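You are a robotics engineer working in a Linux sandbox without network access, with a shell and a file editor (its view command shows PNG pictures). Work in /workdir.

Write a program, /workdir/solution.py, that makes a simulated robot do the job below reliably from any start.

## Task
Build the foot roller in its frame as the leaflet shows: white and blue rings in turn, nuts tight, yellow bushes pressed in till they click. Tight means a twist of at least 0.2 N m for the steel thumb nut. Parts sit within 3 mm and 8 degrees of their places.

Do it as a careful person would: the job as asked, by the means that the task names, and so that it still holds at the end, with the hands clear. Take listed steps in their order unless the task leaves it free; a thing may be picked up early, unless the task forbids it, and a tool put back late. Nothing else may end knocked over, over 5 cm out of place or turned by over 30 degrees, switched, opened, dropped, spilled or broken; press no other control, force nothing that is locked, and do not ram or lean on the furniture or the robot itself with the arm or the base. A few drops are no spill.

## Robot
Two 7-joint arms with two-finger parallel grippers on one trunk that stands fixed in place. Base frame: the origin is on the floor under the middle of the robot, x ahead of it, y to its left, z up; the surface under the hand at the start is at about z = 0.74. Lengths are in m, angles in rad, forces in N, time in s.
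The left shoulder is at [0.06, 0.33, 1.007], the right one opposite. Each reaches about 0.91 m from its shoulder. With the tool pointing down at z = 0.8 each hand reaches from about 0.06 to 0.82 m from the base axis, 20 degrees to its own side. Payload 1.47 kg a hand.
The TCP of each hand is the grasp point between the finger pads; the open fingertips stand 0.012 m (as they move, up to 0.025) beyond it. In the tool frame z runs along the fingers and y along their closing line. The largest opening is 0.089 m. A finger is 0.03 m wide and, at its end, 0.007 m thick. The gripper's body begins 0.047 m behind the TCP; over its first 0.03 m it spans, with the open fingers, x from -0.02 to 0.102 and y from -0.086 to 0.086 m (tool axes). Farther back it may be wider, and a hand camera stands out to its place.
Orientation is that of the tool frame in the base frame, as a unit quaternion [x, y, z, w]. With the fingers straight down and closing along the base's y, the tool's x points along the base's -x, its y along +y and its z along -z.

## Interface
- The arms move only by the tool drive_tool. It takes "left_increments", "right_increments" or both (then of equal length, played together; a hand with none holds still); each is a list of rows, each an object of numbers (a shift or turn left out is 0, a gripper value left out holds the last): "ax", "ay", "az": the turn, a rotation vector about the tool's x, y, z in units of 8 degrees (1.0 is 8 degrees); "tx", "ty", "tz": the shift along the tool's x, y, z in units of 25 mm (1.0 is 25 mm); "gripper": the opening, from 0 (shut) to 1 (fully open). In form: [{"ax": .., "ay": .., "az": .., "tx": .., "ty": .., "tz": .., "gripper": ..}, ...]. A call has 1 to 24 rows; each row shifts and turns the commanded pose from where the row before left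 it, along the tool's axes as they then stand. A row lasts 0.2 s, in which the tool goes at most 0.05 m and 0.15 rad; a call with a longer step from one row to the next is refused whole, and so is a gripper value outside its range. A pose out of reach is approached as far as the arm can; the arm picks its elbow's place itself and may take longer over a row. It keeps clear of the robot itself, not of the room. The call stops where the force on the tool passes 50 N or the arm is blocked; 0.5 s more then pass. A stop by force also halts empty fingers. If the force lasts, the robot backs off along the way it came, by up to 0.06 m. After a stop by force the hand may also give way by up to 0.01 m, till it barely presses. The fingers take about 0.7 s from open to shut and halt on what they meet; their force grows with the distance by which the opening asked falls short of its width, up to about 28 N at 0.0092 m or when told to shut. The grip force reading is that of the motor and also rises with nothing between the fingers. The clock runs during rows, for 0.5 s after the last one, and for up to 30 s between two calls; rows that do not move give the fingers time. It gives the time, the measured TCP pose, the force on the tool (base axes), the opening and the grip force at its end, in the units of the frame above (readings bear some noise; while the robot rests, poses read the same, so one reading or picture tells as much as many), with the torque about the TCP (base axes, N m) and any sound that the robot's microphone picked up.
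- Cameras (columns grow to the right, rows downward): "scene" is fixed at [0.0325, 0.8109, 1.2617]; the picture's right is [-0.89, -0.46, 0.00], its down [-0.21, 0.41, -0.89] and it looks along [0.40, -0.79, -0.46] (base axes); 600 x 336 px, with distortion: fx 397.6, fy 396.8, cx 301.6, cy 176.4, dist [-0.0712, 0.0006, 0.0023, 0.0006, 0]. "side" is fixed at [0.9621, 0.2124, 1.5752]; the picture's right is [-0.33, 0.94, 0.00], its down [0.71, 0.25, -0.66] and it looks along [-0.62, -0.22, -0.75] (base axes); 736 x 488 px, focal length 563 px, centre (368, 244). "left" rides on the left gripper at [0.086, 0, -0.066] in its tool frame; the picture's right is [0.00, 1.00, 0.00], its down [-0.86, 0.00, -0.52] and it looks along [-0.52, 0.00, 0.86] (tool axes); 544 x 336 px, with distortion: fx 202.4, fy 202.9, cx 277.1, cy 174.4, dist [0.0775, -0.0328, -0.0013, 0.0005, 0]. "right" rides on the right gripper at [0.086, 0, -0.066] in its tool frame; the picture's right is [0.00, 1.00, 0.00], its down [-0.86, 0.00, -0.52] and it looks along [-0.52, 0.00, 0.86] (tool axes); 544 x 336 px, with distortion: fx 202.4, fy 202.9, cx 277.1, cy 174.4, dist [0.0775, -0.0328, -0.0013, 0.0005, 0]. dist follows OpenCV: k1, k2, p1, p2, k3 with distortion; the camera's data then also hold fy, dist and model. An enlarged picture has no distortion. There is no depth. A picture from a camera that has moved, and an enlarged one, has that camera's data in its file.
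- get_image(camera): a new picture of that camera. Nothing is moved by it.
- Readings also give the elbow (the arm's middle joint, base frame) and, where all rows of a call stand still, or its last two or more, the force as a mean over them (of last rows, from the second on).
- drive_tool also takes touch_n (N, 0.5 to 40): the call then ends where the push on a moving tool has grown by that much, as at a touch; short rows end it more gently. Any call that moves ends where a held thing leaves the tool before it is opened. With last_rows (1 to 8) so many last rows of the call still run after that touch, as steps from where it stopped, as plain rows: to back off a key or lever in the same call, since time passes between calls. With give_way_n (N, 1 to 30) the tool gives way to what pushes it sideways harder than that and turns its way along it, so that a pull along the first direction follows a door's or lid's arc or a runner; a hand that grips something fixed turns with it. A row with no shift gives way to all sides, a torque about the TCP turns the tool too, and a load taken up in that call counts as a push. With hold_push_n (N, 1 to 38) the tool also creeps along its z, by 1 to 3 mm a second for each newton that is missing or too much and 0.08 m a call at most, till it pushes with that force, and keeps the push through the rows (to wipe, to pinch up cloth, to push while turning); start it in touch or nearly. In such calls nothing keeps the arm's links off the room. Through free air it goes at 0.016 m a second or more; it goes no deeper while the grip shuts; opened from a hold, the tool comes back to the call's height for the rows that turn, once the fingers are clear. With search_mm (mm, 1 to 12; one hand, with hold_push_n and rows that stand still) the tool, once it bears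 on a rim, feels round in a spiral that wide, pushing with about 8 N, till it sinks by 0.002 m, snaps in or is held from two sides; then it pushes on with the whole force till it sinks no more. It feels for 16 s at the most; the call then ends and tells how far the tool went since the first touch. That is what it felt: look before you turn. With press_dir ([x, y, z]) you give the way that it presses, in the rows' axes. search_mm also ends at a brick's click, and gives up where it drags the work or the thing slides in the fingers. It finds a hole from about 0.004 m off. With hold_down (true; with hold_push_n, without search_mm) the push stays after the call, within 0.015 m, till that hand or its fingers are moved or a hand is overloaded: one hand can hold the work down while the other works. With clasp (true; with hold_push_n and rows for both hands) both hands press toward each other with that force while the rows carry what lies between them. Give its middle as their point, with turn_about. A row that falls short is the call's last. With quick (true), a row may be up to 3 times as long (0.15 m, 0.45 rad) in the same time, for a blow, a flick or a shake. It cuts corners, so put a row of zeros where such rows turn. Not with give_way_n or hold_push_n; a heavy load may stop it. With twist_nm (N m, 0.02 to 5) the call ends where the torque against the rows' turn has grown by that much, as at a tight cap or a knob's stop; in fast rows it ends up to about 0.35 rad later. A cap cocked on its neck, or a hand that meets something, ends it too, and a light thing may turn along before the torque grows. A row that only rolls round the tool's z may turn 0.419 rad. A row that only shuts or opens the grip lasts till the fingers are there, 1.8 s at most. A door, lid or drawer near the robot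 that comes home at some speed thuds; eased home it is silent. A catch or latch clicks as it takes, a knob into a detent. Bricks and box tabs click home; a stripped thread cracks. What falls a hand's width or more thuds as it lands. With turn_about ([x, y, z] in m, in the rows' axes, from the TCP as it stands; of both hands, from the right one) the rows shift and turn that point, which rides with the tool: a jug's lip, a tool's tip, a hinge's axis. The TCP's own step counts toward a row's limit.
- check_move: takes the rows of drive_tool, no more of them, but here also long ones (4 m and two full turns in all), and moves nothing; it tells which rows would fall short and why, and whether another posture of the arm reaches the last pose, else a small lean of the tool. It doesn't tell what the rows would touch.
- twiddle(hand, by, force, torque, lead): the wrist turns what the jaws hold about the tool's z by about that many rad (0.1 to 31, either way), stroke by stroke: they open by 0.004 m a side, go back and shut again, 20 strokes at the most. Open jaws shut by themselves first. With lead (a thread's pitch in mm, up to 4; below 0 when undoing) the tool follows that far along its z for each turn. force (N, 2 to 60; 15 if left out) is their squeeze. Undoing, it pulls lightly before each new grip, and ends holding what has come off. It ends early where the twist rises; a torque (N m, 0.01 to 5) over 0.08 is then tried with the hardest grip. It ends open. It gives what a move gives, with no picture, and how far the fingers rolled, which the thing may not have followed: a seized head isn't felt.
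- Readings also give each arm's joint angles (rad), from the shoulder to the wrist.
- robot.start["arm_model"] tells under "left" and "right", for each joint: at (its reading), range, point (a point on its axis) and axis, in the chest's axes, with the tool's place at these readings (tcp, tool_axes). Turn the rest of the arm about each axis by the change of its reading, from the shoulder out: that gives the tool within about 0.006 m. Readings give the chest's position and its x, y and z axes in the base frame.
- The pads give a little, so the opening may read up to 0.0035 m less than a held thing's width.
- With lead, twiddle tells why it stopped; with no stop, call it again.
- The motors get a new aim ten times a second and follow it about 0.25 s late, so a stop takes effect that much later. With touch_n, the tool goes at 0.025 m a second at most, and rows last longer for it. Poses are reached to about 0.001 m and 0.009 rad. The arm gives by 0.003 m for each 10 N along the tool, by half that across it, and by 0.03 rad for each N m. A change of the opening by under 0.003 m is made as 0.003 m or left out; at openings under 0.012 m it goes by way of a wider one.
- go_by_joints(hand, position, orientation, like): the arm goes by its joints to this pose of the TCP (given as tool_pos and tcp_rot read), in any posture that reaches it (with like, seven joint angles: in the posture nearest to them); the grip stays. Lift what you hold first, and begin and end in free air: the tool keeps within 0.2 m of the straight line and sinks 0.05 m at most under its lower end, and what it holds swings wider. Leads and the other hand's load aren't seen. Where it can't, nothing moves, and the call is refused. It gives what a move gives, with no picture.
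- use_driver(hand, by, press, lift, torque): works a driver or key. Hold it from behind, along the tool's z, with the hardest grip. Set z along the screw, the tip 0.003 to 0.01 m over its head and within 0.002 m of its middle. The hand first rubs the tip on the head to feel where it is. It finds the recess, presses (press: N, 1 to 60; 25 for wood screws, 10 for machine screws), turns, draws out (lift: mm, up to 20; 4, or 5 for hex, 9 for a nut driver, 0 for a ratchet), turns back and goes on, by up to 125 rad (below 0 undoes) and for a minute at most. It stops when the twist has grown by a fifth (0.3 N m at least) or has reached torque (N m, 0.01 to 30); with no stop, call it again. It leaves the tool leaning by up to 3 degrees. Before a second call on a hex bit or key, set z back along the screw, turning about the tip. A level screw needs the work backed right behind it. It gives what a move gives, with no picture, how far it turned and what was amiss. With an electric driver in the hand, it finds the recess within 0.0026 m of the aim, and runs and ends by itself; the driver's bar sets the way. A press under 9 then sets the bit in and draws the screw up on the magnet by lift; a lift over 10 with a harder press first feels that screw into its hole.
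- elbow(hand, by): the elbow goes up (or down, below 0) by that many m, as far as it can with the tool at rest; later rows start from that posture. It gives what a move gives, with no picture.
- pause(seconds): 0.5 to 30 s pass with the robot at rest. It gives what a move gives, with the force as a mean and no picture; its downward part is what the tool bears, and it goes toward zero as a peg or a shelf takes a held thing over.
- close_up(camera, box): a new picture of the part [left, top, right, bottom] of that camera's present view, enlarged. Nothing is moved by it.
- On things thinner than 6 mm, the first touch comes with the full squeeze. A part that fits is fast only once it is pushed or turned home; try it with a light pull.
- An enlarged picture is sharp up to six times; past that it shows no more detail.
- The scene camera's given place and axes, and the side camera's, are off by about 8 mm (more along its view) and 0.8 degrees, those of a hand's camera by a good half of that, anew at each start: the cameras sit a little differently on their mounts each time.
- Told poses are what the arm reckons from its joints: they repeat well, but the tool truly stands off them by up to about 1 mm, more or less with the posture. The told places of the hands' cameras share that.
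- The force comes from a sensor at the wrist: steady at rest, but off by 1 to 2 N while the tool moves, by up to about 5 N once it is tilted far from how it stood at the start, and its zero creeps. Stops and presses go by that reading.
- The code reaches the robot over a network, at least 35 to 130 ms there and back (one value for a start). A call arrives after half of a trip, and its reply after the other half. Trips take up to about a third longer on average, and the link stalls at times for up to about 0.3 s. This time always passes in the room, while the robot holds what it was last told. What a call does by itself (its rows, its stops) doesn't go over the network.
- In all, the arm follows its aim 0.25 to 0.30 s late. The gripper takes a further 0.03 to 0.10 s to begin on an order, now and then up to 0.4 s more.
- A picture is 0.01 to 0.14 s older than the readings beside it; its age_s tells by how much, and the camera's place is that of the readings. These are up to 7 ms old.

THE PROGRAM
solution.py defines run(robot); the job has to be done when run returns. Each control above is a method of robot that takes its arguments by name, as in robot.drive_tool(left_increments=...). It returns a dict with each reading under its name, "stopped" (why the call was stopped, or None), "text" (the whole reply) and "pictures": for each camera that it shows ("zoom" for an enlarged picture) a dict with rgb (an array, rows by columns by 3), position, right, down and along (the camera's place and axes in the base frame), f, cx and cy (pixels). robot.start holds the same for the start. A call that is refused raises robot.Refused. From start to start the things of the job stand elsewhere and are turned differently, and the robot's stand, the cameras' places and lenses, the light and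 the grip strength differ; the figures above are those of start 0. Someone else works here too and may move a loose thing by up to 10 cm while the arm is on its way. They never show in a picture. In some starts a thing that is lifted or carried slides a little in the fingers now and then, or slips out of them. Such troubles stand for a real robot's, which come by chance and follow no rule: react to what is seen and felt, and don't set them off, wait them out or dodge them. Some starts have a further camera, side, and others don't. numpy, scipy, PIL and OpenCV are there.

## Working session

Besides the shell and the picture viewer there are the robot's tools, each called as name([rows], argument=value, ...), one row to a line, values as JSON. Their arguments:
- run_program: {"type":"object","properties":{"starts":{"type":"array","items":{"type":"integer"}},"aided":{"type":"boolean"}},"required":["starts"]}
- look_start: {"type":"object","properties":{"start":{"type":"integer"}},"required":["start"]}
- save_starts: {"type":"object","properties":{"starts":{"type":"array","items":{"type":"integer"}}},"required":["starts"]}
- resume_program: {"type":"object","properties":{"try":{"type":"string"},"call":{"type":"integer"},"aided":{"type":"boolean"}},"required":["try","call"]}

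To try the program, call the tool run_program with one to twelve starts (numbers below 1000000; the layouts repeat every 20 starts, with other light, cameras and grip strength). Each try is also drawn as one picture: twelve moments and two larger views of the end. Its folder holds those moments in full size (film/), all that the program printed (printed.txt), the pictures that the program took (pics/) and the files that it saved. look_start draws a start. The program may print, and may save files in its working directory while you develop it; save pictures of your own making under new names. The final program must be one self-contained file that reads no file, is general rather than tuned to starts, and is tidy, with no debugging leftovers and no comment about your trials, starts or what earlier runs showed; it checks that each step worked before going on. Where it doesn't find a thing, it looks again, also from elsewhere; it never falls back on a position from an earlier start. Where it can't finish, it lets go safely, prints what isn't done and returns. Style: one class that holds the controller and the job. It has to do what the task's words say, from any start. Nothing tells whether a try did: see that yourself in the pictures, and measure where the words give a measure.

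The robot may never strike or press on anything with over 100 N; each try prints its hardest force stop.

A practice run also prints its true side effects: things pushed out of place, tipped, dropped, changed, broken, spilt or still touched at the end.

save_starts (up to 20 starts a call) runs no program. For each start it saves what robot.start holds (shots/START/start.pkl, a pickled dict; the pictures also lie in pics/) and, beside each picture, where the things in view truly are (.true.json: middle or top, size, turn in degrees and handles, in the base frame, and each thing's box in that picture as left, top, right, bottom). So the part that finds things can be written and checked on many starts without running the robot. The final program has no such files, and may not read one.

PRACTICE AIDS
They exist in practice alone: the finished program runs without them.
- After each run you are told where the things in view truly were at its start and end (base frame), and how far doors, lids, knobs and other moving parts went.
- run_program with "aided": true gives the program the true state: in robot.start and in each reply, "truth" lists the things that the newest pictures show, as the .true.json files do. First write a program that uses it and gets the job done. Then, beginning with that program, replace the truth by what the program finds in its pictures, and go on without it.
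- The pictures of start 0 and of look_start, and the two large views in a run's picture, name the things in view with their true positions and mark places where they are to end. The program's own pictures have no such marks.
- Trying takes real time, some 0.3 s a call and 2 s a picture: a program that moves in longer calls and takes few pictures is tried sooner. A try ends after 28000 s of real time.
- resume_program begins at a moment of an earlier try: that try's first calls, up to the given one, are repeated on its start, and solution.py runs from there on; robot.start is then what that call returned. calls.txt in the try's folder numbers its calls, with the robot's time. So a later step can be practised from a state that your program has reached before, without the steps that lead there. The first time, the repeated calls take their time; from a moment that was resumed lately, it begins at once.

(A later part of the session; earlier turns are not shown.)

```bash
cd /workdir && wc -l src/*.py && cat src/00_head.py src/05_shapes.py
```

```text
  115 src/00_head.py
  180 src/05_shapes.py
  222 src/10_ctrl.py
  107 src/20_fit.py
  145 src/30_find.py
  102 src/40_plan.py
  139 src/50_handle.py
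  107 src/55_rescue.py
  171 src/60_job.py
 1288 total
"""Builds the foot roller FR-10 in its frame, in the order of the leaflet.

Poses are 4x4 matrices in the base frame. Lengths are in metres, angles in radians.
"""
import re
from contextlib import suppress
from itertools import product
from types import SimpleNamespace

import cv2
import numpy as np
from scipy.ndimage import distance_transform_edt, maximum_filter
from scipy.spatial.transform import Rotation

MM = 0.001
DEG = np.pi / 180
UP = np.array([0.0, 0.0, 1.0])

# The robot.
SIDE = {"left": 1, "right": -1}
OTHER = {"left": "right", "right": "left"}
SHOULDER = np.array([0.06, 0.33, 1.007])
ARM_LENGTH, WRIST_BACK, WRIST_ASIDE = 0.649, 0.247, 0.076
PALM = 47 * MM
FULL_GAP, SPARE_GAP = 0.089, 0.012
ROW_SHIFT, ROW_TURN = 0.025, 8 * DEG
WRIST_RANGE = 2.65

# The bench, mapped in square cells.
TABLE_Z, TRAVEL_Z, HIGH_Z = 0.74, 0.94, 1.03
CELL = 2 * MM
SURVEY = ((0.0, 0.1), (0.0, 0.38))
MAP_X, MAP_Y = np.arange(0.1, 1.0, CELL), np.arange(-0.74, 0.74, CELL)

# The frame, from the middle of its lower plate's top; y runs along it.
FRAME_Z = 14 * MM
SHAFT_Y, POST_Y = 30 * MM, 76 * MM
COLLAR_TOP, PLATE_TOP, SHAFT_TOP, STUD_TOP = 18 * MM, 121 * MM, 137 * MM, 139 * MM
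HEX_TOP, FLANGE, COLLAR_FOOT = 108 * MM, 9.5 * MM, 123.2 * MM
JIG_HALF = np.array([39, 116]) * MM
# One side of the jig and the frame as columns: x, y, half the size along x and y, top.
RELIEF = np.array([[0, 58, 39, 58, -10], [0, 45, 28, 45, 0], [33, 54, 4, 13, 3], [-33, 54, 4, 13, 3], [0, 95, 13, 4, 3],
                   [30, 106, 6, 6, -4], [-30, 106, 6, 6, -4], [0, 30, 12, 12, 18], [0, 76, 6, 6, 139]]) * MM

# Tightening and pressing.
NUT_PITCH, NUT_TWIST, LEAST_TWIST = 1 * MM, 0.35, 0.26
PRESS_GAP, PRESS_FORCE = 13 * MM, 36

# The shafts' stand.
STAND_HALF = np.array([20, 68]) * MM
STAND_PITCH, STAND_TOP, STORED_SHAFT_TOP = 35 * MM, 20 * MM, 143 * MM


def pose(position=(0, 0, 0), turn=(0, 0, 0)):
    """The pose with this position and rotation vector."""
    matrix = np.eye(4)
    matrix[:3, :3] = Rotation.from_rotvec(turn).as_matrix()
    matrix[:3, 3] = position
    return matrix


def upright(position, yaw=0.0):
    """The pose of a thing that stands level."""
    return pose(position, yaw * UP)


def hand_pose(position, yaw, lean=0.0):
    """The tool pointing down; a positive lean raises its camera."""
    return upright(position, yaw) @ pose(turn=(0, np.pi + lean, 0))


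def shifted(matrix, by):
    return pose(by) @ matrix


def carry(matrix, points):
    """Points taken from a pose's own frame into the frame it is given in."""
    return np.asarray(points, float) @ matrix[:3, :3].T + matrix[:3, 3]


def distance(first, second):
    """How far apart two poses are, seen from above."""
    return np.hypot(*(first[:2, 3] - second[:2, 3]))


def turn_of(matrix):
    return Rotation.from_matrix(matrix[:3, :3]).as_rotvec()


def yaw_of(matrix):
    return np.arctan2(-matrix[0, 1], matrix[1, 1])


def tilt_of(matrix):
    return np.arccos(np.clip(matrix[2, 2], -1, 1))


def wrap(angle, period=2 * np.pi):
    return (angle + period / 2) % period - period / 2


def solve(misfits, values, tolerance, rounds):
    """The values that make the misfits small; misfits over the tolerance count less and less."""
    for _ in range(rounds):
        errors = misfits(values)
        slopes = np.column_stack([misfits(values + 1e-5 * way) - errors for way in np.eye(len(values))]) / 1e-5
        weights = (1 + (errors / tolerance) ** 2) ** -0.25
        values = values - np.linalg.lstsq(slopes * weights[:, None], errors * weights, rcond=None)[0]
    return values


def unit(vectors):
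    return vectors / np.maximum(np.linalg.norm(vectors, axis=-1, keepdims=True), 1e-12)


# ---------------------------------------------------------------------- the shapes of the parts
# An outline is a function of the eye's place. It gives points on the part's visible edges with the
# edges' directions, six numbers a row, in the part's own frame, whose origin is the middle of its top.

def polygon(radii, angles, centre=(0, 0)):
    return np.stack([radii * np.cos(angles), radii * np.sin(angles)], -1) + centre


def circle(radius, centre=(0, 0), corners=36):
    return polygon(radius, (np.arange(corners) + 0.5) * 2 * np.pi / corners, centre)


def rectangle(half_x, half_y, centre=(0, 0)):
    return np.array([[1, 1], [-1, 1], [-1, -1], [1, -1]]) * (half_x, half_y) + centre


def ribbed(root, tip, count):
    angles = (np.arange(count)[:, None] + (0.15, 0.365, 0.635, 0.85)) * 2 * np.pi / count
    return polygon(np.tile((root, tip, tip, root), count), angles.ravel())


def rim(eye, corners, z, face=(1, 0), pieces=1):
    """The seen part of a level edge that borders a face which looks (upward, outward) by so much."""
    sides = np.roll(corners, -1, 0) - corners
    flat = (corners[:, None] + sides[:, None] * ((np.arange(pieces) + 0.5) / pieces)[:, None]).reshape(-1, 2)
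    points = np.column_stack([flat, np.full(len(flat), z)])
    along = np.column_stack([unit(sides).repeat(pieces, 0), np.zeros(len(flat))])
    normals = unit(face[0] * UP + face[1] * np.cross(along, UP))
    return np.hstack([points, along])[np.sum(normals * unit(eye - points), 1) > 0.1]


def flanks(eye, radius, low, high, centre=(0, 0), pieces=4):
    """The two sides of an upright cylinder as they stand out against the background."""
    toward = eye[:2] - centre
    angles = np.arctan2(toward[1], toward[0]) + np.array([-1, 1]) * np.arccos(radius / np.hypot(*toward).clip(radius))
    return np.array([[*spot, z, 0, 0, 1] for spot in polygon(radius, angles, centre)
                     for z in np.linspace(low, high, pieces + 2)[1:-1]])


def hexagon_hole(eye):
    return np.vstack([rim(eye, circle(9.55 * MM, corners=6), 0, pieces=5),
                      rim(eye, circle(7.17 * MM, corners=6), -2 * MM, (1, -1), pieces=8)])


def blue_outline(eye):
    return np.vstack([hexagon_hole(eye), rim(eye, ribbed(17.1 * MM, 19.1 * MM, 18), 0)])


def white_outline(eye):
    edges = [hexagon_hole(eye), rim(eye, circle(18.55 * MM), 0)]
    for spot in polygon(19.8 * MM, np.arange(6) * 60 * DEG):
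        knob = np.array([*spot, -9 * MM])
        sight = unit(eye - knob)
        across = unit(np.cross(sight, UP + 1e-6))
        spokes = circle(1, corners=18) @ np.array([across, np.cross(sight, across)])
        points = knob + 7.27 * MM * spokes
        level_with_top = points - sight * points[:, 2:] / max(sight[2], 0.05)
        seen = np.minimum(np.hypot(*points[:, :2].T), np.hypot(*level_with_top[:, :2].T)) > 20 * MM
        edges.append(np.hstack([points, np.cross(sight, spokes)])[seen])
    return np.vstack(edges)


def nut_outline(eye):
    return np.vstack([rim(eye, ribbed(12.55 * MM, 13.7 * MM, 20), 0), rim(eye, circle(3.35 * MM), 0)])


def bush_outline(eye):
    return np.vstack([rim(eye, circle(12.54 * MM), -0.35 * MM), rim(eye, circle(4.2 * MM, corners=24), 0),
                      rim(eye, circle(12.54 * MM), -9.5 * MM, (0, 1)), flanks(eye, 12.54 * MM, -9.5 * MM, 0)])


def plate_outline(eye):
    corners = rectangle(89.5 * MM, 22.85 * MM)
    edge, foot = rim(eye, corners, 0, (0.22, -1), pieces=24), rim(eye, corners, -9.6 * MM, (0, 1), pieces=24)
    edges = [rim(eye, rectangle(11.15 * MM, 6.15 * MM), 0, pieces=10), edge[np.abs(edge[:, :2]).min(1) < 17 * MM],
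             edge[np.abs(edge[:, 0]) < 84 * MM], foot[np.abs(foot[:, 0]) < 84 * MM]]
    for x in (-1, 1):
        edges += [rim(eye, circle(8.35 * MM, (x * SHAFT_Y, 0), 24), -1.15 * MM, (1, -1)),
                  rim(eye, circle(3.5 * MM, (x * POST_Y, 0), 16), -1.3 * MM, (1, -1))]
    return np.vstack(edges)


def shaft_outline(eye):
    collar = rim(eye, circle(11.1 * MM), -119 * MM)
    sight = unit(eye[:2])
    hidden = (np.abs(collar[:, :2] @ (sight[1], -sight[0])) < 7.5 * MM) & (collar[:, :2] @ sight < 0)
    return np.vstack([rim(eye, circle(2.6 * MM, corners=16), 0), flanks(eye, 3.94 * MM, -23 * MM, -3 * MM, pieces=10),
                      collar[~hidden], rim(eye, circle(11.1 * MM), -123.2 * MM, (0, 1))])


def frame_outline(eye):
    """The frame's label and white bushes; its origin is the middle of the lower plate's top."""
    edges = [rim(eye, rectangle(5.08 * MM, 15.08 * MM, (-19 * MM, 0)), 0, pieces=12)]
    for centre in ((0, -SHAFT_Y), (0, SHAFT_Y)):
        bush = circle(12.03 * MM, centre)
        edges += [rim(eye, bush, 0, (0, 1)), rim(eye, bush, 13.45 * MM, (0, -1)),
                  flanks(eye, 12.03 * MM, 0, 13.45 * MM, centre),
                  rim(eye, circle(4.1 * MM, centre, 24), 12.35 * MM, (1, -1))]
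    return np.vstack(edges)


def standing_shaft_outline(eye):
    """The shaft's outline with its origin under the collar, about which it can sway in the frame."""
    return shaft_outline(eye - COLLAR_FOOT * UP) + (0, 0, COLLAR_FOOT, 0, 0, 0)


def turned(bore, *discs):
    """The rough outline, from any side, of a part made of discs (radius, bottom, top; mm) on one axis."""
    bore, discs, spokes = bore * MM, np.array(discs) * MM, circle(1, corners=24)
    rims = [(radius, z) for radius, *ends in discs for z in ends] + [(bore, discs[:, 1].min()), (bore, discs[:, 2].max())]
    rims = [[*(radius * spoke), z, -spoke[1], spoke[0], 0] for radius, z in rims for spoke in spokes[::1 + (radius < 5 * MM)]]

    def outline(eye):
        edges = np.vstack([rims] + [flanks(eye, *disc, pieces=int((disc[2] - disc[1]) / (3 * MM))) for disc in discs])
        rays = edges[:, None, :3] + unit(eye - edges[:, :3])[:, None] * np.arange(1, 25, 1.5)[:, None] * MM
        out, z = np.hypot(rays[..., :1], rays[..., 1:2]), rays[..., 2:]
        inside = (out > bore + 0.1 * MM) & (out < discs[:, 0] - 0.1 * MM) & (z > discs[:, 1]) & (z < discs[:, 2])
        return edges[~inside.any((1, 2))]

    return outline


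def part_kind(name, outline, colour, height, half, width, hold, period, waist, solid):
    """Sizes in mm: half its footprint, its width in the grip, the fingertips' height over its underside.

    A part is gripped along its own y, and fits the same way after a turn by its period (degrees).
    Its solid is the outline by which it is known when it has fallen, with the origin at its waist below the top.
    """
    return SimpleNamespace(name=name, outline=outline, colour=colour, height=height * MM, half=np.array(half) * MM,
                           width=width * MM, hold=hold * MM, period=period * DEG, waist=waist * MM, solid=solid)


SHAFT = part_kind("shaft", shaft_outline, "shiny", 136, (11, 11), 12, 86, 60, 68,
                  turned(0, (3.9, 39, 68), (6.5, -51, 39), (11.1, -55, -51), (3.9, -68, -55)))
WHITE = part_kind("white ring", white_outline, "white", 18, (27, 27), 49, 4, 60, 9, turned(9, (18.5, -9, 9)))
BLUE = part_kind("blue ring", blue_outline, "blue", 18, (19, 19), 37, 4, 60, 9, turned(9, (18.4, -9, 9)))
PLATE = part_kind("top plate", plate_outline, "white", 11, (90, 23), 46, 2.5, 180, 0, plate_outline)
NUT = part_kind("thumb nut", nut_outline, "shiny", 15, (14, 14), 27, 4, 18, 5, turned(3.3, (13.3, -5, 5), (7.5, -10, -5)))
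BUSH = part_kind("yellow bush", bush_outline, "yellow", 16, (12.5, 12.5), 25, 7.5, 15, 4.75,
                 turned(4.2, (12.5, -4.75, 4.75), (8, -11.25, -4.75)))
RINGS = (WHITE, BLUE)


def leaflet():
    """The parts in the order of the leaflet, each with its pose in the frame."""
    steps = [(SHAFT, side * SHAFT_Y, SHAFT_TOP) for side in (1, -1)]
    for layer in range(5):
        top, white_y = COLLAR_TOP + (layer + 1) * WHITE.height, (-1) ** layer * SHAFT_Y
        steps += [(BLUE, -white_y, top), (WHITE, white_y, top)]
    steps.append((PLATE, 0, PLATE_TOP))
    steps += [(NUT, side * POST_Y, PLATE_TOP + NUT.height) for side in (1, -1)]
    steps += [(BUSH, side * SHAFT_Y, PLATE_TOP + FLANGE) for side in (1, -1)]
    return [SimpleNamespace(kind=kind, pose=upright((0, y, top), 0 if kind in RINGS else np.pi / 2))
            for kind, y, top in steps]


def fingertip(gap):
    """How far the fingertips stand beyond the TCP."""
    return 25 * MM - 13 * MM * (gap / FULL_GAP) ** 3.2


def gripper_boxes(gap):
    """The gripper's +y half with the wrist, as boxes: from and to along the tool's x, y and z."""
    pad, tip = gap / 2 / MM, fingertip(gap) / MM
    return MM * np.array([[-15, 15, pad, pad + 10, tip - 22, tip], [-15, 15, pad, pad + 19, -20, tip - 22],
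                          [-13, 13, pad, pad + 30, -35, -15], [-13, 13, 0, pad + 42, -75, -35],
                          [-25, 25, 0, 54, -80, -47], [-32, 32, 0, 54, -115, -75], [-39, 39, 0, 54, -170, -115],
                          [-58, 0, 0, 18, -116, -77], [0, 102, 0, 23, -115, -47], [-60, 60, 0, 60, -300, -170]])


def column(place, half, top):
    """Points that fill a thing from the bench up; a square footprint stands for a round one."""
    if half[0] == half[1]:
        flat = np.vstack([circle(half[0], corners=int(half[0] / MM) + 2), circle(half[0] / 2, corners=8)])
    else:
        flat = np.stack(np.meshgrid(*(np.linspace(-h, h, int(h / (3.5 * MM)) + 2) for h in half)), -1).reshape(-1, 2)
    flat = flat @ place[:2, :2].T + place[:2, 3]
    return np.vstack([np.column_stack([flat, np.full(len(flat), z)]) for z in np.arange(top, TABLE_Z - 5 * MM, -12 * MM)])
```

View /workdir/dev/t1.png

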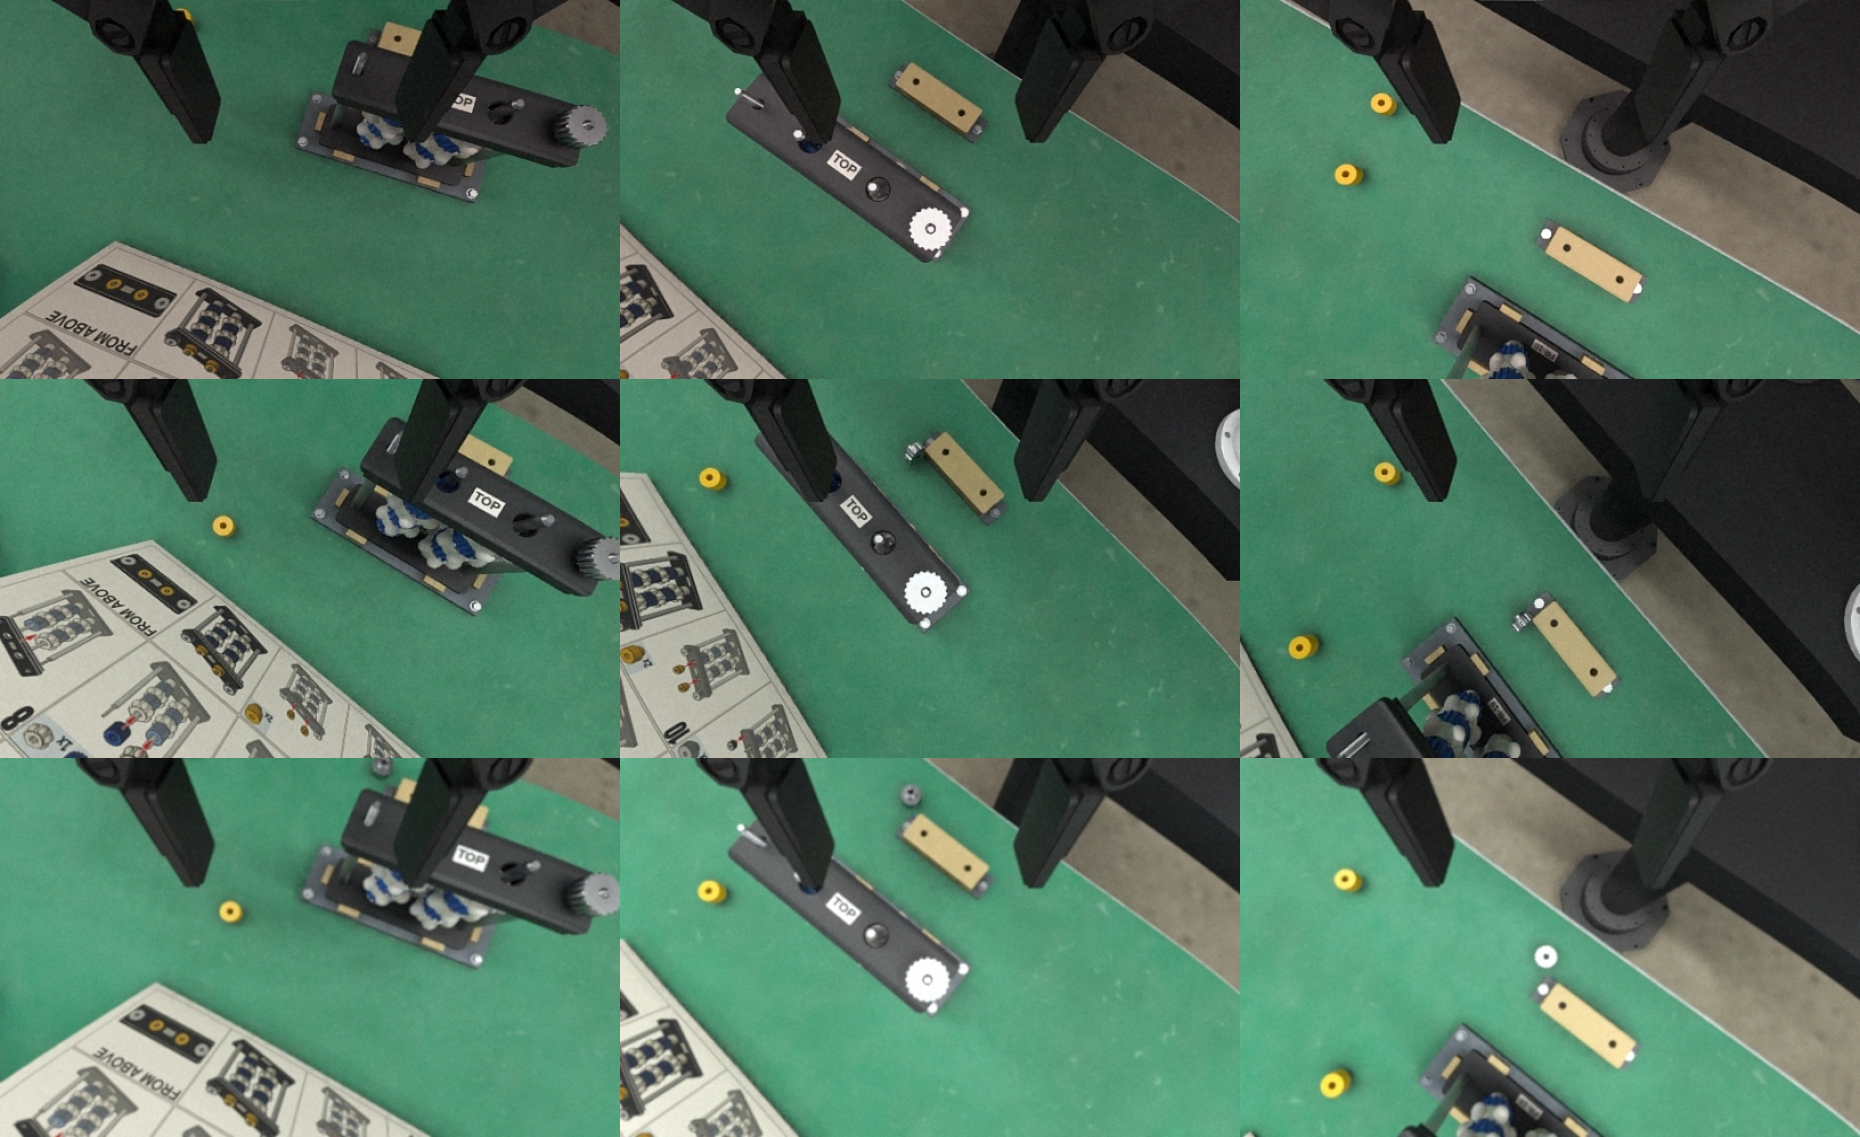

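```bash
cd /workdir && cat src/10_ctrl.py src/20_fit.py
```

```text
class FootRoller:
    """The controller of both arms and the job they do. One hand works at a time."""

    def __init__(self, robot):
        self.robot = robot
        self.state = robot.start
        self.hand = "right"
        self.aim = self.tool()
        self.lens = {hand: robot.start["pictures"][hand] for hand in SIDE}
        self.mount = {hand: np.linalg.inv(self.tool(hand)) @ self.told_camera(self.lens[hand]) for hand in SIDE}
        self.mount_error = {hand: np.eye(4) for hand in SIDE}
        self.frames = {}      # the frame's pose as each arm measures it
        self.stand, self.stand_score = None, 0.35
        self.things = []      # loose parts where they were last seen
        self.fitted = []      # parts that are in, with their poses in the frame
        self.held = None      # the part in the hand, with its pose in the tool's frame
        self.astray = None    # where a part left the hand, till it is seen again, and the other things at that time
        self.clicks = 0
        self.mat = np.zeros((len(MAP_X), len(MAP_Y)), bool)

    @property
    def frame(self):
        return self.frames[self.hand]

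    # ------------------------------------------------------------------ the arms

    def reading(self, name, hand=None):
        return np.asarray(self.state[f"{hand or self.hand}_{name}"])

    def tool(self, hand=None):
        """The measured pose of a hand's TCP."""
        return pose(self.reading("tool_pos", hand), Rotation.from_quat(self.reading("tcp_rot", hand)).as_rotvec())

    @staticmethod
    def shoulder(hand):
        return SHOULDER * (1, SIDE[hand], 1)

    def bearing(self, hand, point):
        """The direction in which a point lies from a hand's shoulder."""
        away = point - self.shoulder(hand)
        return np.arctan2(away[1], away[0])

    def wrist_angle(self, hand, target):
        """Roughly where the last joint stands when the tool is at this pose."""
        return wrap(SIDE[hand] * (yaw_of(target) - self.bearing(hand, target[:3, 3])) - np.pi)

    def spare_reach(self, hand, target):
        """How far the arm is from being stretched out at this pose."""
        toward = self.shoulder(hand) - carry(target, (0, 0, -WRIST_BACK))
        along = toward @ target[:3, 2]
        return ARM_LENGTH - np.hypot(along, np.linalg.norm(toward - along * target[:3, 2]) - WRIST_ASIDE)

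    def reaches(self, hand, target):
        """Whether a hand can take this pose, and the same one at the height of travel."""
        bearing, slant = self.bearing(hand, target[:3, 3]), np.hypot(*target[:2, 2])
        return (min(self.spare_reach(hand, target), self.spare_reach(hand, self.raised(target))) > 10 * MM
                and abs(self.wrist_angle(hand, target)) < WRIST_RANGE and SIDE[hand] * bearing > -72 * DEG
                and (slant < 0.6 or target[:2, 2] @ polygon(1, bearing) > 0.8 * slant))

    def drawn_in(self, target):
        """The pose, moved toward the shoulder as far as the reach asks."""
        inward = -unit((target[:3, 3] - self.shoulder(self.hand)) * (1, 1, 0))
        return next(place for place in (shifted(target, inward * by) for by in np.arange(0, 1, 0.005))
                    if self.spare_reach(self.hand, place) > 12 * MM)

    def path(self, targets, speed):
        """Poses, one for each row, along straight legs that start and end gently."""
        start, poses, side = self.aim, [], SIDE[self.hand]
        joint = self.reading("joint angles")[6]
        wrist = joint + wrap(self.wrist_angle(self.hand, start) - joint)
        for end in targets:
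            sweep = self.bearing(self.hand, end[:3, 3]) - self.bearing(self.hand, start[:3, 3])
            swing = wrap(yaw_of(end) - yaw_of(start))
            if abs(swing) + abs(sweep) > 0.6:
                swing = side * (self.wrist_angle(self.hand, end) - wrist) + sweep
            wrist += side * (swing - sweep)
            rest = turn_of(np.linalg.inv(upright((0, 0, 0), swing) @ start) @ end)
            shift = end[:3, 3] - start[:3, 3]
            length = max(np.linalg.norm(shift) / (0.2 * speed), np.hypot(swing, np.linalg.norm(rest)) / 0.135)
            count = int(np.ceil(length)) + (2 if length > 1 else 0) or 1
            steps = np.minimum(np.minimum(np.arange(1, count + 1), np.arange(count, 0, -1)), 3)
            for share in np.cumsum(steps) / steps.sum():
                step = upright((0, 0, 0), share * swing) @ start @ pose(turn=share * rest)
                step[:3, 3] = start[:3, 3] + share * shift
                poses.append(step)
            start = end
        return poses

    def play(self, poses, gap=None, **options):
        """Drives the hand through the poses; returns why it stopped early, or None."""
        for first in range(0, len(poses), 24):
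            before, rows = self.aim, []
            for target in poses[first:first + 24]:
                step = np.linalg.inv(before) @ target
                values = np.concatenate([step[:3, 3] / ROW_SHIFT, turn_of(step) / ROW_TURN])
                rows.append(dict(zip(("tx", "ty", "tz", "ax", "ay", "az"), np.round(values, 5).tolist())))
                before = target
            if gap is not None:
                rows[0]["gripper"] = float(np.clip(gap / FULL_GAP, 0, 1))
            self.state = self.robot.drive_tool(**{f"{self.hand}_increments": rows}, **options)
            self.clicks += any(sound in self.state["text"] for sound in ("snap", "click"))
            miss = np.linalg.inv(before) @ self.tool()
            trust = 1.0 if self.state["stopped"] or np.linalg.norm(miss[:3, 3]) > 2 * MM else 0.35
            self.aim = before @ pose(trust * miss[:3, 3], trust * turn_of(miss))
            if self.state["stopped"]:
                if self.held and "left the tool" in self.state["stopped"]:
                    self.lose_hold()
                return self.state["stopped"]
        return None

    def note_release(self):
        self.held, self.astray = None, SimpleNamespace(pose=self.tool(), others=list(self.things))

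    def lose_hold(self):
        name = self.held.kind.name
        self.note_release()
        raise RuntimeError(f"the {name} has slipped out of the fingers")

    def move(self, *targets, gap=None, speed=0.2, rest=1):
        """Moves through free air and rests there for some rows."""
        for legs, tolerance in ((targets, 3 * MM), (targets[-1:], 8 * MM)):
            stopped = self.play(self.path(legs, speed) + [legs[-1]] * rest, gap)
            if stopped:
                raise RuntimeError(f"the {self.hand} arm {stopped}")
            if np.linalg.norm(self.tool()[:3, 3] - legs[-1][:3, 3]) < tolerance:
                return
        raise RuntimeError(f"the {self.hand} arm fell short of its aim")

    def feel(self, target, force, speed=0.02):
        """Moves slowly toward a pose; tells whether it met something on the way."""
        return self.play(self.path([target], speed), touch_n=force) is not None

    def grip(self, gap):
        self.play([self.aim], gap)

    def raised(self, target, height=TRAVEL_Z):
        return shifted(target, max(height - target[2, 3], 0) * UP)

    def travel(self, target, gap=None, rest=1):
        """Goes to a pose over everything that stands on the bench, keeping in front of the leaflet."""
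        legs = [self.raised(self.aim), self.raised(target), target]
        if self.frames and abs(target[1, 3] - self.aim[1, 3]) > 0.05:
            limit = max(frame[0, 3] for frame in self.frames.values()) + 0.12
            legs[1:1] = [shifted(leg, (limit - leg[0, 3], 0, 0)) for leg in legs[:2] if leg[0, 3] > limit]
        self.move(*[leg for leg, last in zip(legs, [self.aim] + legs) if not np.allclose(leg, last)] or [target],
                  gap=gap, rest=rest)

    def untwist(self):
        """Brings the empty arm back to its plain posture, elbow up, if it has wound itself away from that."""
        joints, heading = self.reading("joint angles"), -SIDE[self.hand] * self.bearing(self.hand, self.aim[:3, 3])
        if abs(joints[0] - heading) + abs(joints[2]) > 1.8:
            self.move(self.drawn_in(self.raised(self.aim, HIGH_Z)), rest=0)
            plain = [heading, joints[1], 0, joints[3], 0, joints[5], self.wrist_angle(self.hand, self.aim)]
            with suppress(self.robot.Refused):
                self.state = self.robot.go_by_joints(
                    hand=self.hand, position=self.aim[:3, 3].tolist(), like=[float(angle) for angle in plain],
                    orientation=Rotation.from_matrix(self.aim[:3, :3]).as_quat().tolist())
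            self.aim = self.tool()

    def park(self):
        side = SIDE[self.hand]
        self.travel(hand_pose((0.33, side * 0.52, HIGH_Z), side * 2.4), rest=0)
        self.untwist()

    def use(self, hand):
        """Makes this hand the working one, with the other out of its way."""
        if hand != self.hand:
            self.park()
            self.hand = hand
            self.aim = self.tool()

    def use_near(self, point):
        """Changes hands if a point lies well over on the other hand's side."""
        if SIDE[self.hand] * (point[1] - self.frame[1, 3] / 2) < -0.06:
            self.use(OTHER[self.hand])

    # ------------------------------------------------------------------ the cameras

    @staticmethod
    def told_camera(picture):
        axes = np.array([picture["right"], picture["down"], picture["along"]]).T
        return pose(picture["position"], Rotation.from_matrix(axes).as_rotvec())

    def view(self, picture):
        """A picture of the hand's camera with its corrected place and the tool's pose at that time."""
        told = self.told_camera(picture)
        return SimpleNamespace(
            rgb=picture["rgb"], told=told, camera=told @ self.mount_error[self.hand],
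            tool=self.tool(), dist=picture.get("dist"),
            focal=np.array([picture["f"], picture.get("fy", picture["f"])]),
            centre=np.array([picture["cx"], picture["cy"]]) - 0.5)

    @staticmethod
    def project(view, points, camera=None):
        """Pixel coordinates of points."""
        camera = view.camera if camera is None else camera
        local = (np.asarray(points) - camera[:3, 3]) @ camera[:3, :3]
        flat = local[..., :2] / np.maximum(local[..., 2:], 1e-3)
        if view.dist is not None:
            k1, k2, p1, p2, k3 = view.dist
            x, y = flat[..., 0], flat[..., 1]
            r2 = np.minimum(x * x + y * y, 2.7)
            radial = 1 + r2 * (k1 + r2 * (k2 + r2 * k3))
            flat = np.stack([x * radial + 2 * p1 * x * y + p2 * (r2 + 2 * x * x),
                             y * radial + 2 * p2 * x * y + p1 * (r2 + 2 * y * y)], -1)
        return flat * view.focal + view.centre

    def wide(self):
        return self.view(self.robot.get_image(camera=self.hand)["pictures"][self.hand])

    def zoom(self, outline, place, margin):
        """An enlarged picture of an outline with a margin round it."""
        lens = self.view(self.lens[self.hand])
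        lens.camera = self.tool() @ self.mount[self.hand] @ self.mount_error[self.hand]
        pixels, size = self.trace(lens, outline, place)[1], np.array(lens.rgb.shape[1::-1])
        part = np.max((np.ptp(pixels, axis=0) + 2 * margin * self.scale(lens, place)) / size)
        if part > 0.8:
            return self.wide()
        half = size / 2 * max(part, 1 / 6)
        middle = np.clip((pixels.min(0) + pixels.max(0)) / 2, half, size - half)
        box = np.round(np.concatenate([middle - half, middle + half])).astype(int).tolist()
        return self.view(self.robot.close_up(camera=self.hand, box=box)["pictures"]["zoom"])

    # ------------------------------------------------------------------ fitting outlines to pictures

    def trace(self, view, outline, place):
        """An outline's points in the part's frame, their pixels and their normals in the picture."""
        edges = outline(carry(np.linalg.inv(place), view.camera[:3, 3]))
        pixels = self.project(view, carry(place, edges[:, :3]))
        ahead = self.project(view, carry(place, edges[:, :3] + 0.1 * MM * edges[:, 3:]))
        return edges[:, :3], pixels, unit(ahead - pixels) @ [[0, 1], [-1, 0]]

    @staticmethod
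    def scale(view, place):
        """Pixels for each metre at a place."""
        return view.focal[0] / max((place[:3, 3] - view.camera[:3, 3]) @ view.camera[:3, 2], 0.02)

    @staticmethod
    def slopes(view, blur):
        """The change of colour across the picture along its columns and rows, in units of its grain."""
        smooth = cv2.GaussianBlur(np.sqrt(view.rgb.astype(np.float32) + 10), (0, 0), blur)
        slopes = np.stack(np.gradient(smooth, axis=(1, 0)), -1)
        return slopes / (np.median(np.sqrt(np.sum(slopes ** 2, (2, 3)))) + 0.02 / blur)

    def search(self, views, outline, guess, slack, step):
        """The pose on a grid round a guess at which the outline lies best on the pictures' edges."""
        merits = []
        for view in views:
            slopes = self.slopes(view, max(0.8, 0.35 * step * self.scale(view, guess)))
            across = np.linalg.norm(slopes @ polygon(1, np.arange(8) * np.pi / 8).T.astype(np.float32), axis=2)
            across = np.maximum(across - np.roll(across, 4, 2), 0)
            merits.append(np.pad(across / (across + 4), ((1, 1), (1, 1), (0, 0))))
        radius = np.linalg.norm(self.trace(views[0], outline, guess)[0], axis=1).mean()
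        ticks = [np.linspace(-s, s, 2 * int(s / size + 0.5) + 1) * (s >= size / 2)
                 for s, size in zip(slack, [step] * 3 + [step / radius] * 3)]
        shifts, turns = (np.stack(np.meshgrid(*three), -1).reshape(-1, 3) for three in (ticks[:3], ticks[3:]))
        best = (-1, guess)
        for turn in turns[np.linalg.norm(turns, axis=1) < np.pi + 0.01]:
            place, scores = guess @ pose(turn=turn), 0
            for view, merit in zip(views, merits):
                points, _, normals = self.trace(view, outline, place)
                bins = np.round(np.arctan2(normals[:, 1], normals[:, 0]) * 8 / np.pi).astype(int) % 8
                pixels = self.project(view, carry(place, points) + (shifts @ guess[:3, :3].T)[:, None])
                cells = np.clip(np.round(pixels).astype(int) + 1, 0, np.array(merit.shape[1::-1]) - 1)
                scores = scores + merit[cells[..., 1], cells[..., 0], bins].mean(1)
            if scores.max() > best[0]:
                best = (scores.max(), guess @ pose(shifts[scores.argmax()], turn))
        return best[1]

    def match(self, view, slopes, outline, place, reach):
        """The picture's edges within reach of an outline, and the share of the outline that lies on one."""
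        points, pixels, normals = self.trace(view, outline, place)
        scale, size = self.scale(view, place), np.array(slopes.shape[1::-1])
        inside = np.all((pixels > 2) & (pixels < size - 3), 1)
        if inside.sum() < 0.3 * len(points):
            return SimpleNamespace(view=view, points=points[:0], normals=normals[:0], levels=np.zeros(0), share=0.0)
        points, pixels, normals = points[inside], pixels[inside], normals[inside]
        offsets = np.linspace(-1, 1, 25) * max(reach * scale, 2.0)
        spots = (pixels[:, None] + offsets[:, None] * normals[:, None]).astype(np.float32)
        samples = np.stack([cv2.remap(np.ascontiguousarray(slopes[..., axis]), spots, None, cv2.INTER_CUBIC)
                            for axis in (0, 1)], -1)
        across, along = (np.linalg.norm(np.einsum("nkca,na->nkc", samples, way), axis=2)
                         for way in (normals, normals @ [[0, 1], [-1, 0]]))
        before, here, after = across[:, :-2], across[:, 1:-1], across[:, 2:]
        peaks = (here >= before) & (here > after) & (here > 2.0) & (here > 1.3 * along[:, 1:-1])
        merit = peaks * np.sqrt(here) * np.exp(-(offsets[1:-1] / offsets[-1]) ** 2)
        found = np.flatnonzero(merit.max(1) > 0)
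        at = (found, merit.argmax(1)[found])
        vertex = (after[at] - before[at]) / (2 * (2 * here[at] - before[at] - after[at]))
        offset = offsets[at[1] + 1] + vertex * (offsets[1] - offsets[0])
        return SimpleNamespace(view=view, points=points[found], normals=normals[found],
                               levels=np.sum(pixels[found] * normals[found], 1) + offset,
                               share=np.sum(np.abs(offset) < max(0.625 * reach * scale, 0.7)) / len(points))

    def misfit(self, matches, place, camera=None):
        """How far the matched edges lie from the outline, in millimetres."""
        pixels = self.project(matches.view, carry(place, matches.points), camera)
        return (np.sum(pixels * matches.normals, 1) - matches.levels) / (self.scale(matches.view, place) * MM)

    def fit(self, views, outline, guess, slack, play=0.0, step=0.8 * MM, fine=0.4 * MM):
        """Finds a part in pictures; gives its pose and the share of its outline that is seen there.

        The part is sought within slack of the guess, in shifts along and turns about its own axes.
        The fine fit may also use the further play.
        """
        place = self.search(views, outline, guess, slack, step)
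        spread = np.maximum(slack, play) + np.zeros(6)
        free, slopes = spread > 0, [self.slopes(view, 1.0) for view in views]
        start = np.linalg.inv(guess) @ place
        values = np.concatenate([start[:3, 3], turn_of(start)])[free] / spread[free]

        def placed(values):
            change = np.zeros(6)
            change[free] = values * spread[free]
            return guess @ pose(change[:3], change[3:])

        def matched(reach):
            return [self.match(view, slope, outline, placed(values), reach) for view, slope in zip(views, slopes)]

        for reach in (1.5 * step, 2 * fine, 1.25 * fine, fine):
            sets = matched(reach)
            values = solve(lambda v: np.concatenate([self.misfit(matches, placed(v)) for matches in sets] + [v ** 3 / 10 + v / 5]),
                           values, 0.2 * reach / MM, 4)
        sets = matched(fine)
        return SimpleNamespace(pose=placed(values), share=np.median([matches.share for matches in sets]), sets=sets)

    def sight(self, outline, guess, slack, play=0.0, step=0.8 * MM):
        """Takes a close picture of where a part should be and fits its outline there."""
        return self.fit([self.zoom(outline, guess, max(slack[:3]) + 5 * MM)], outline, guess, slack, play, step)
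```

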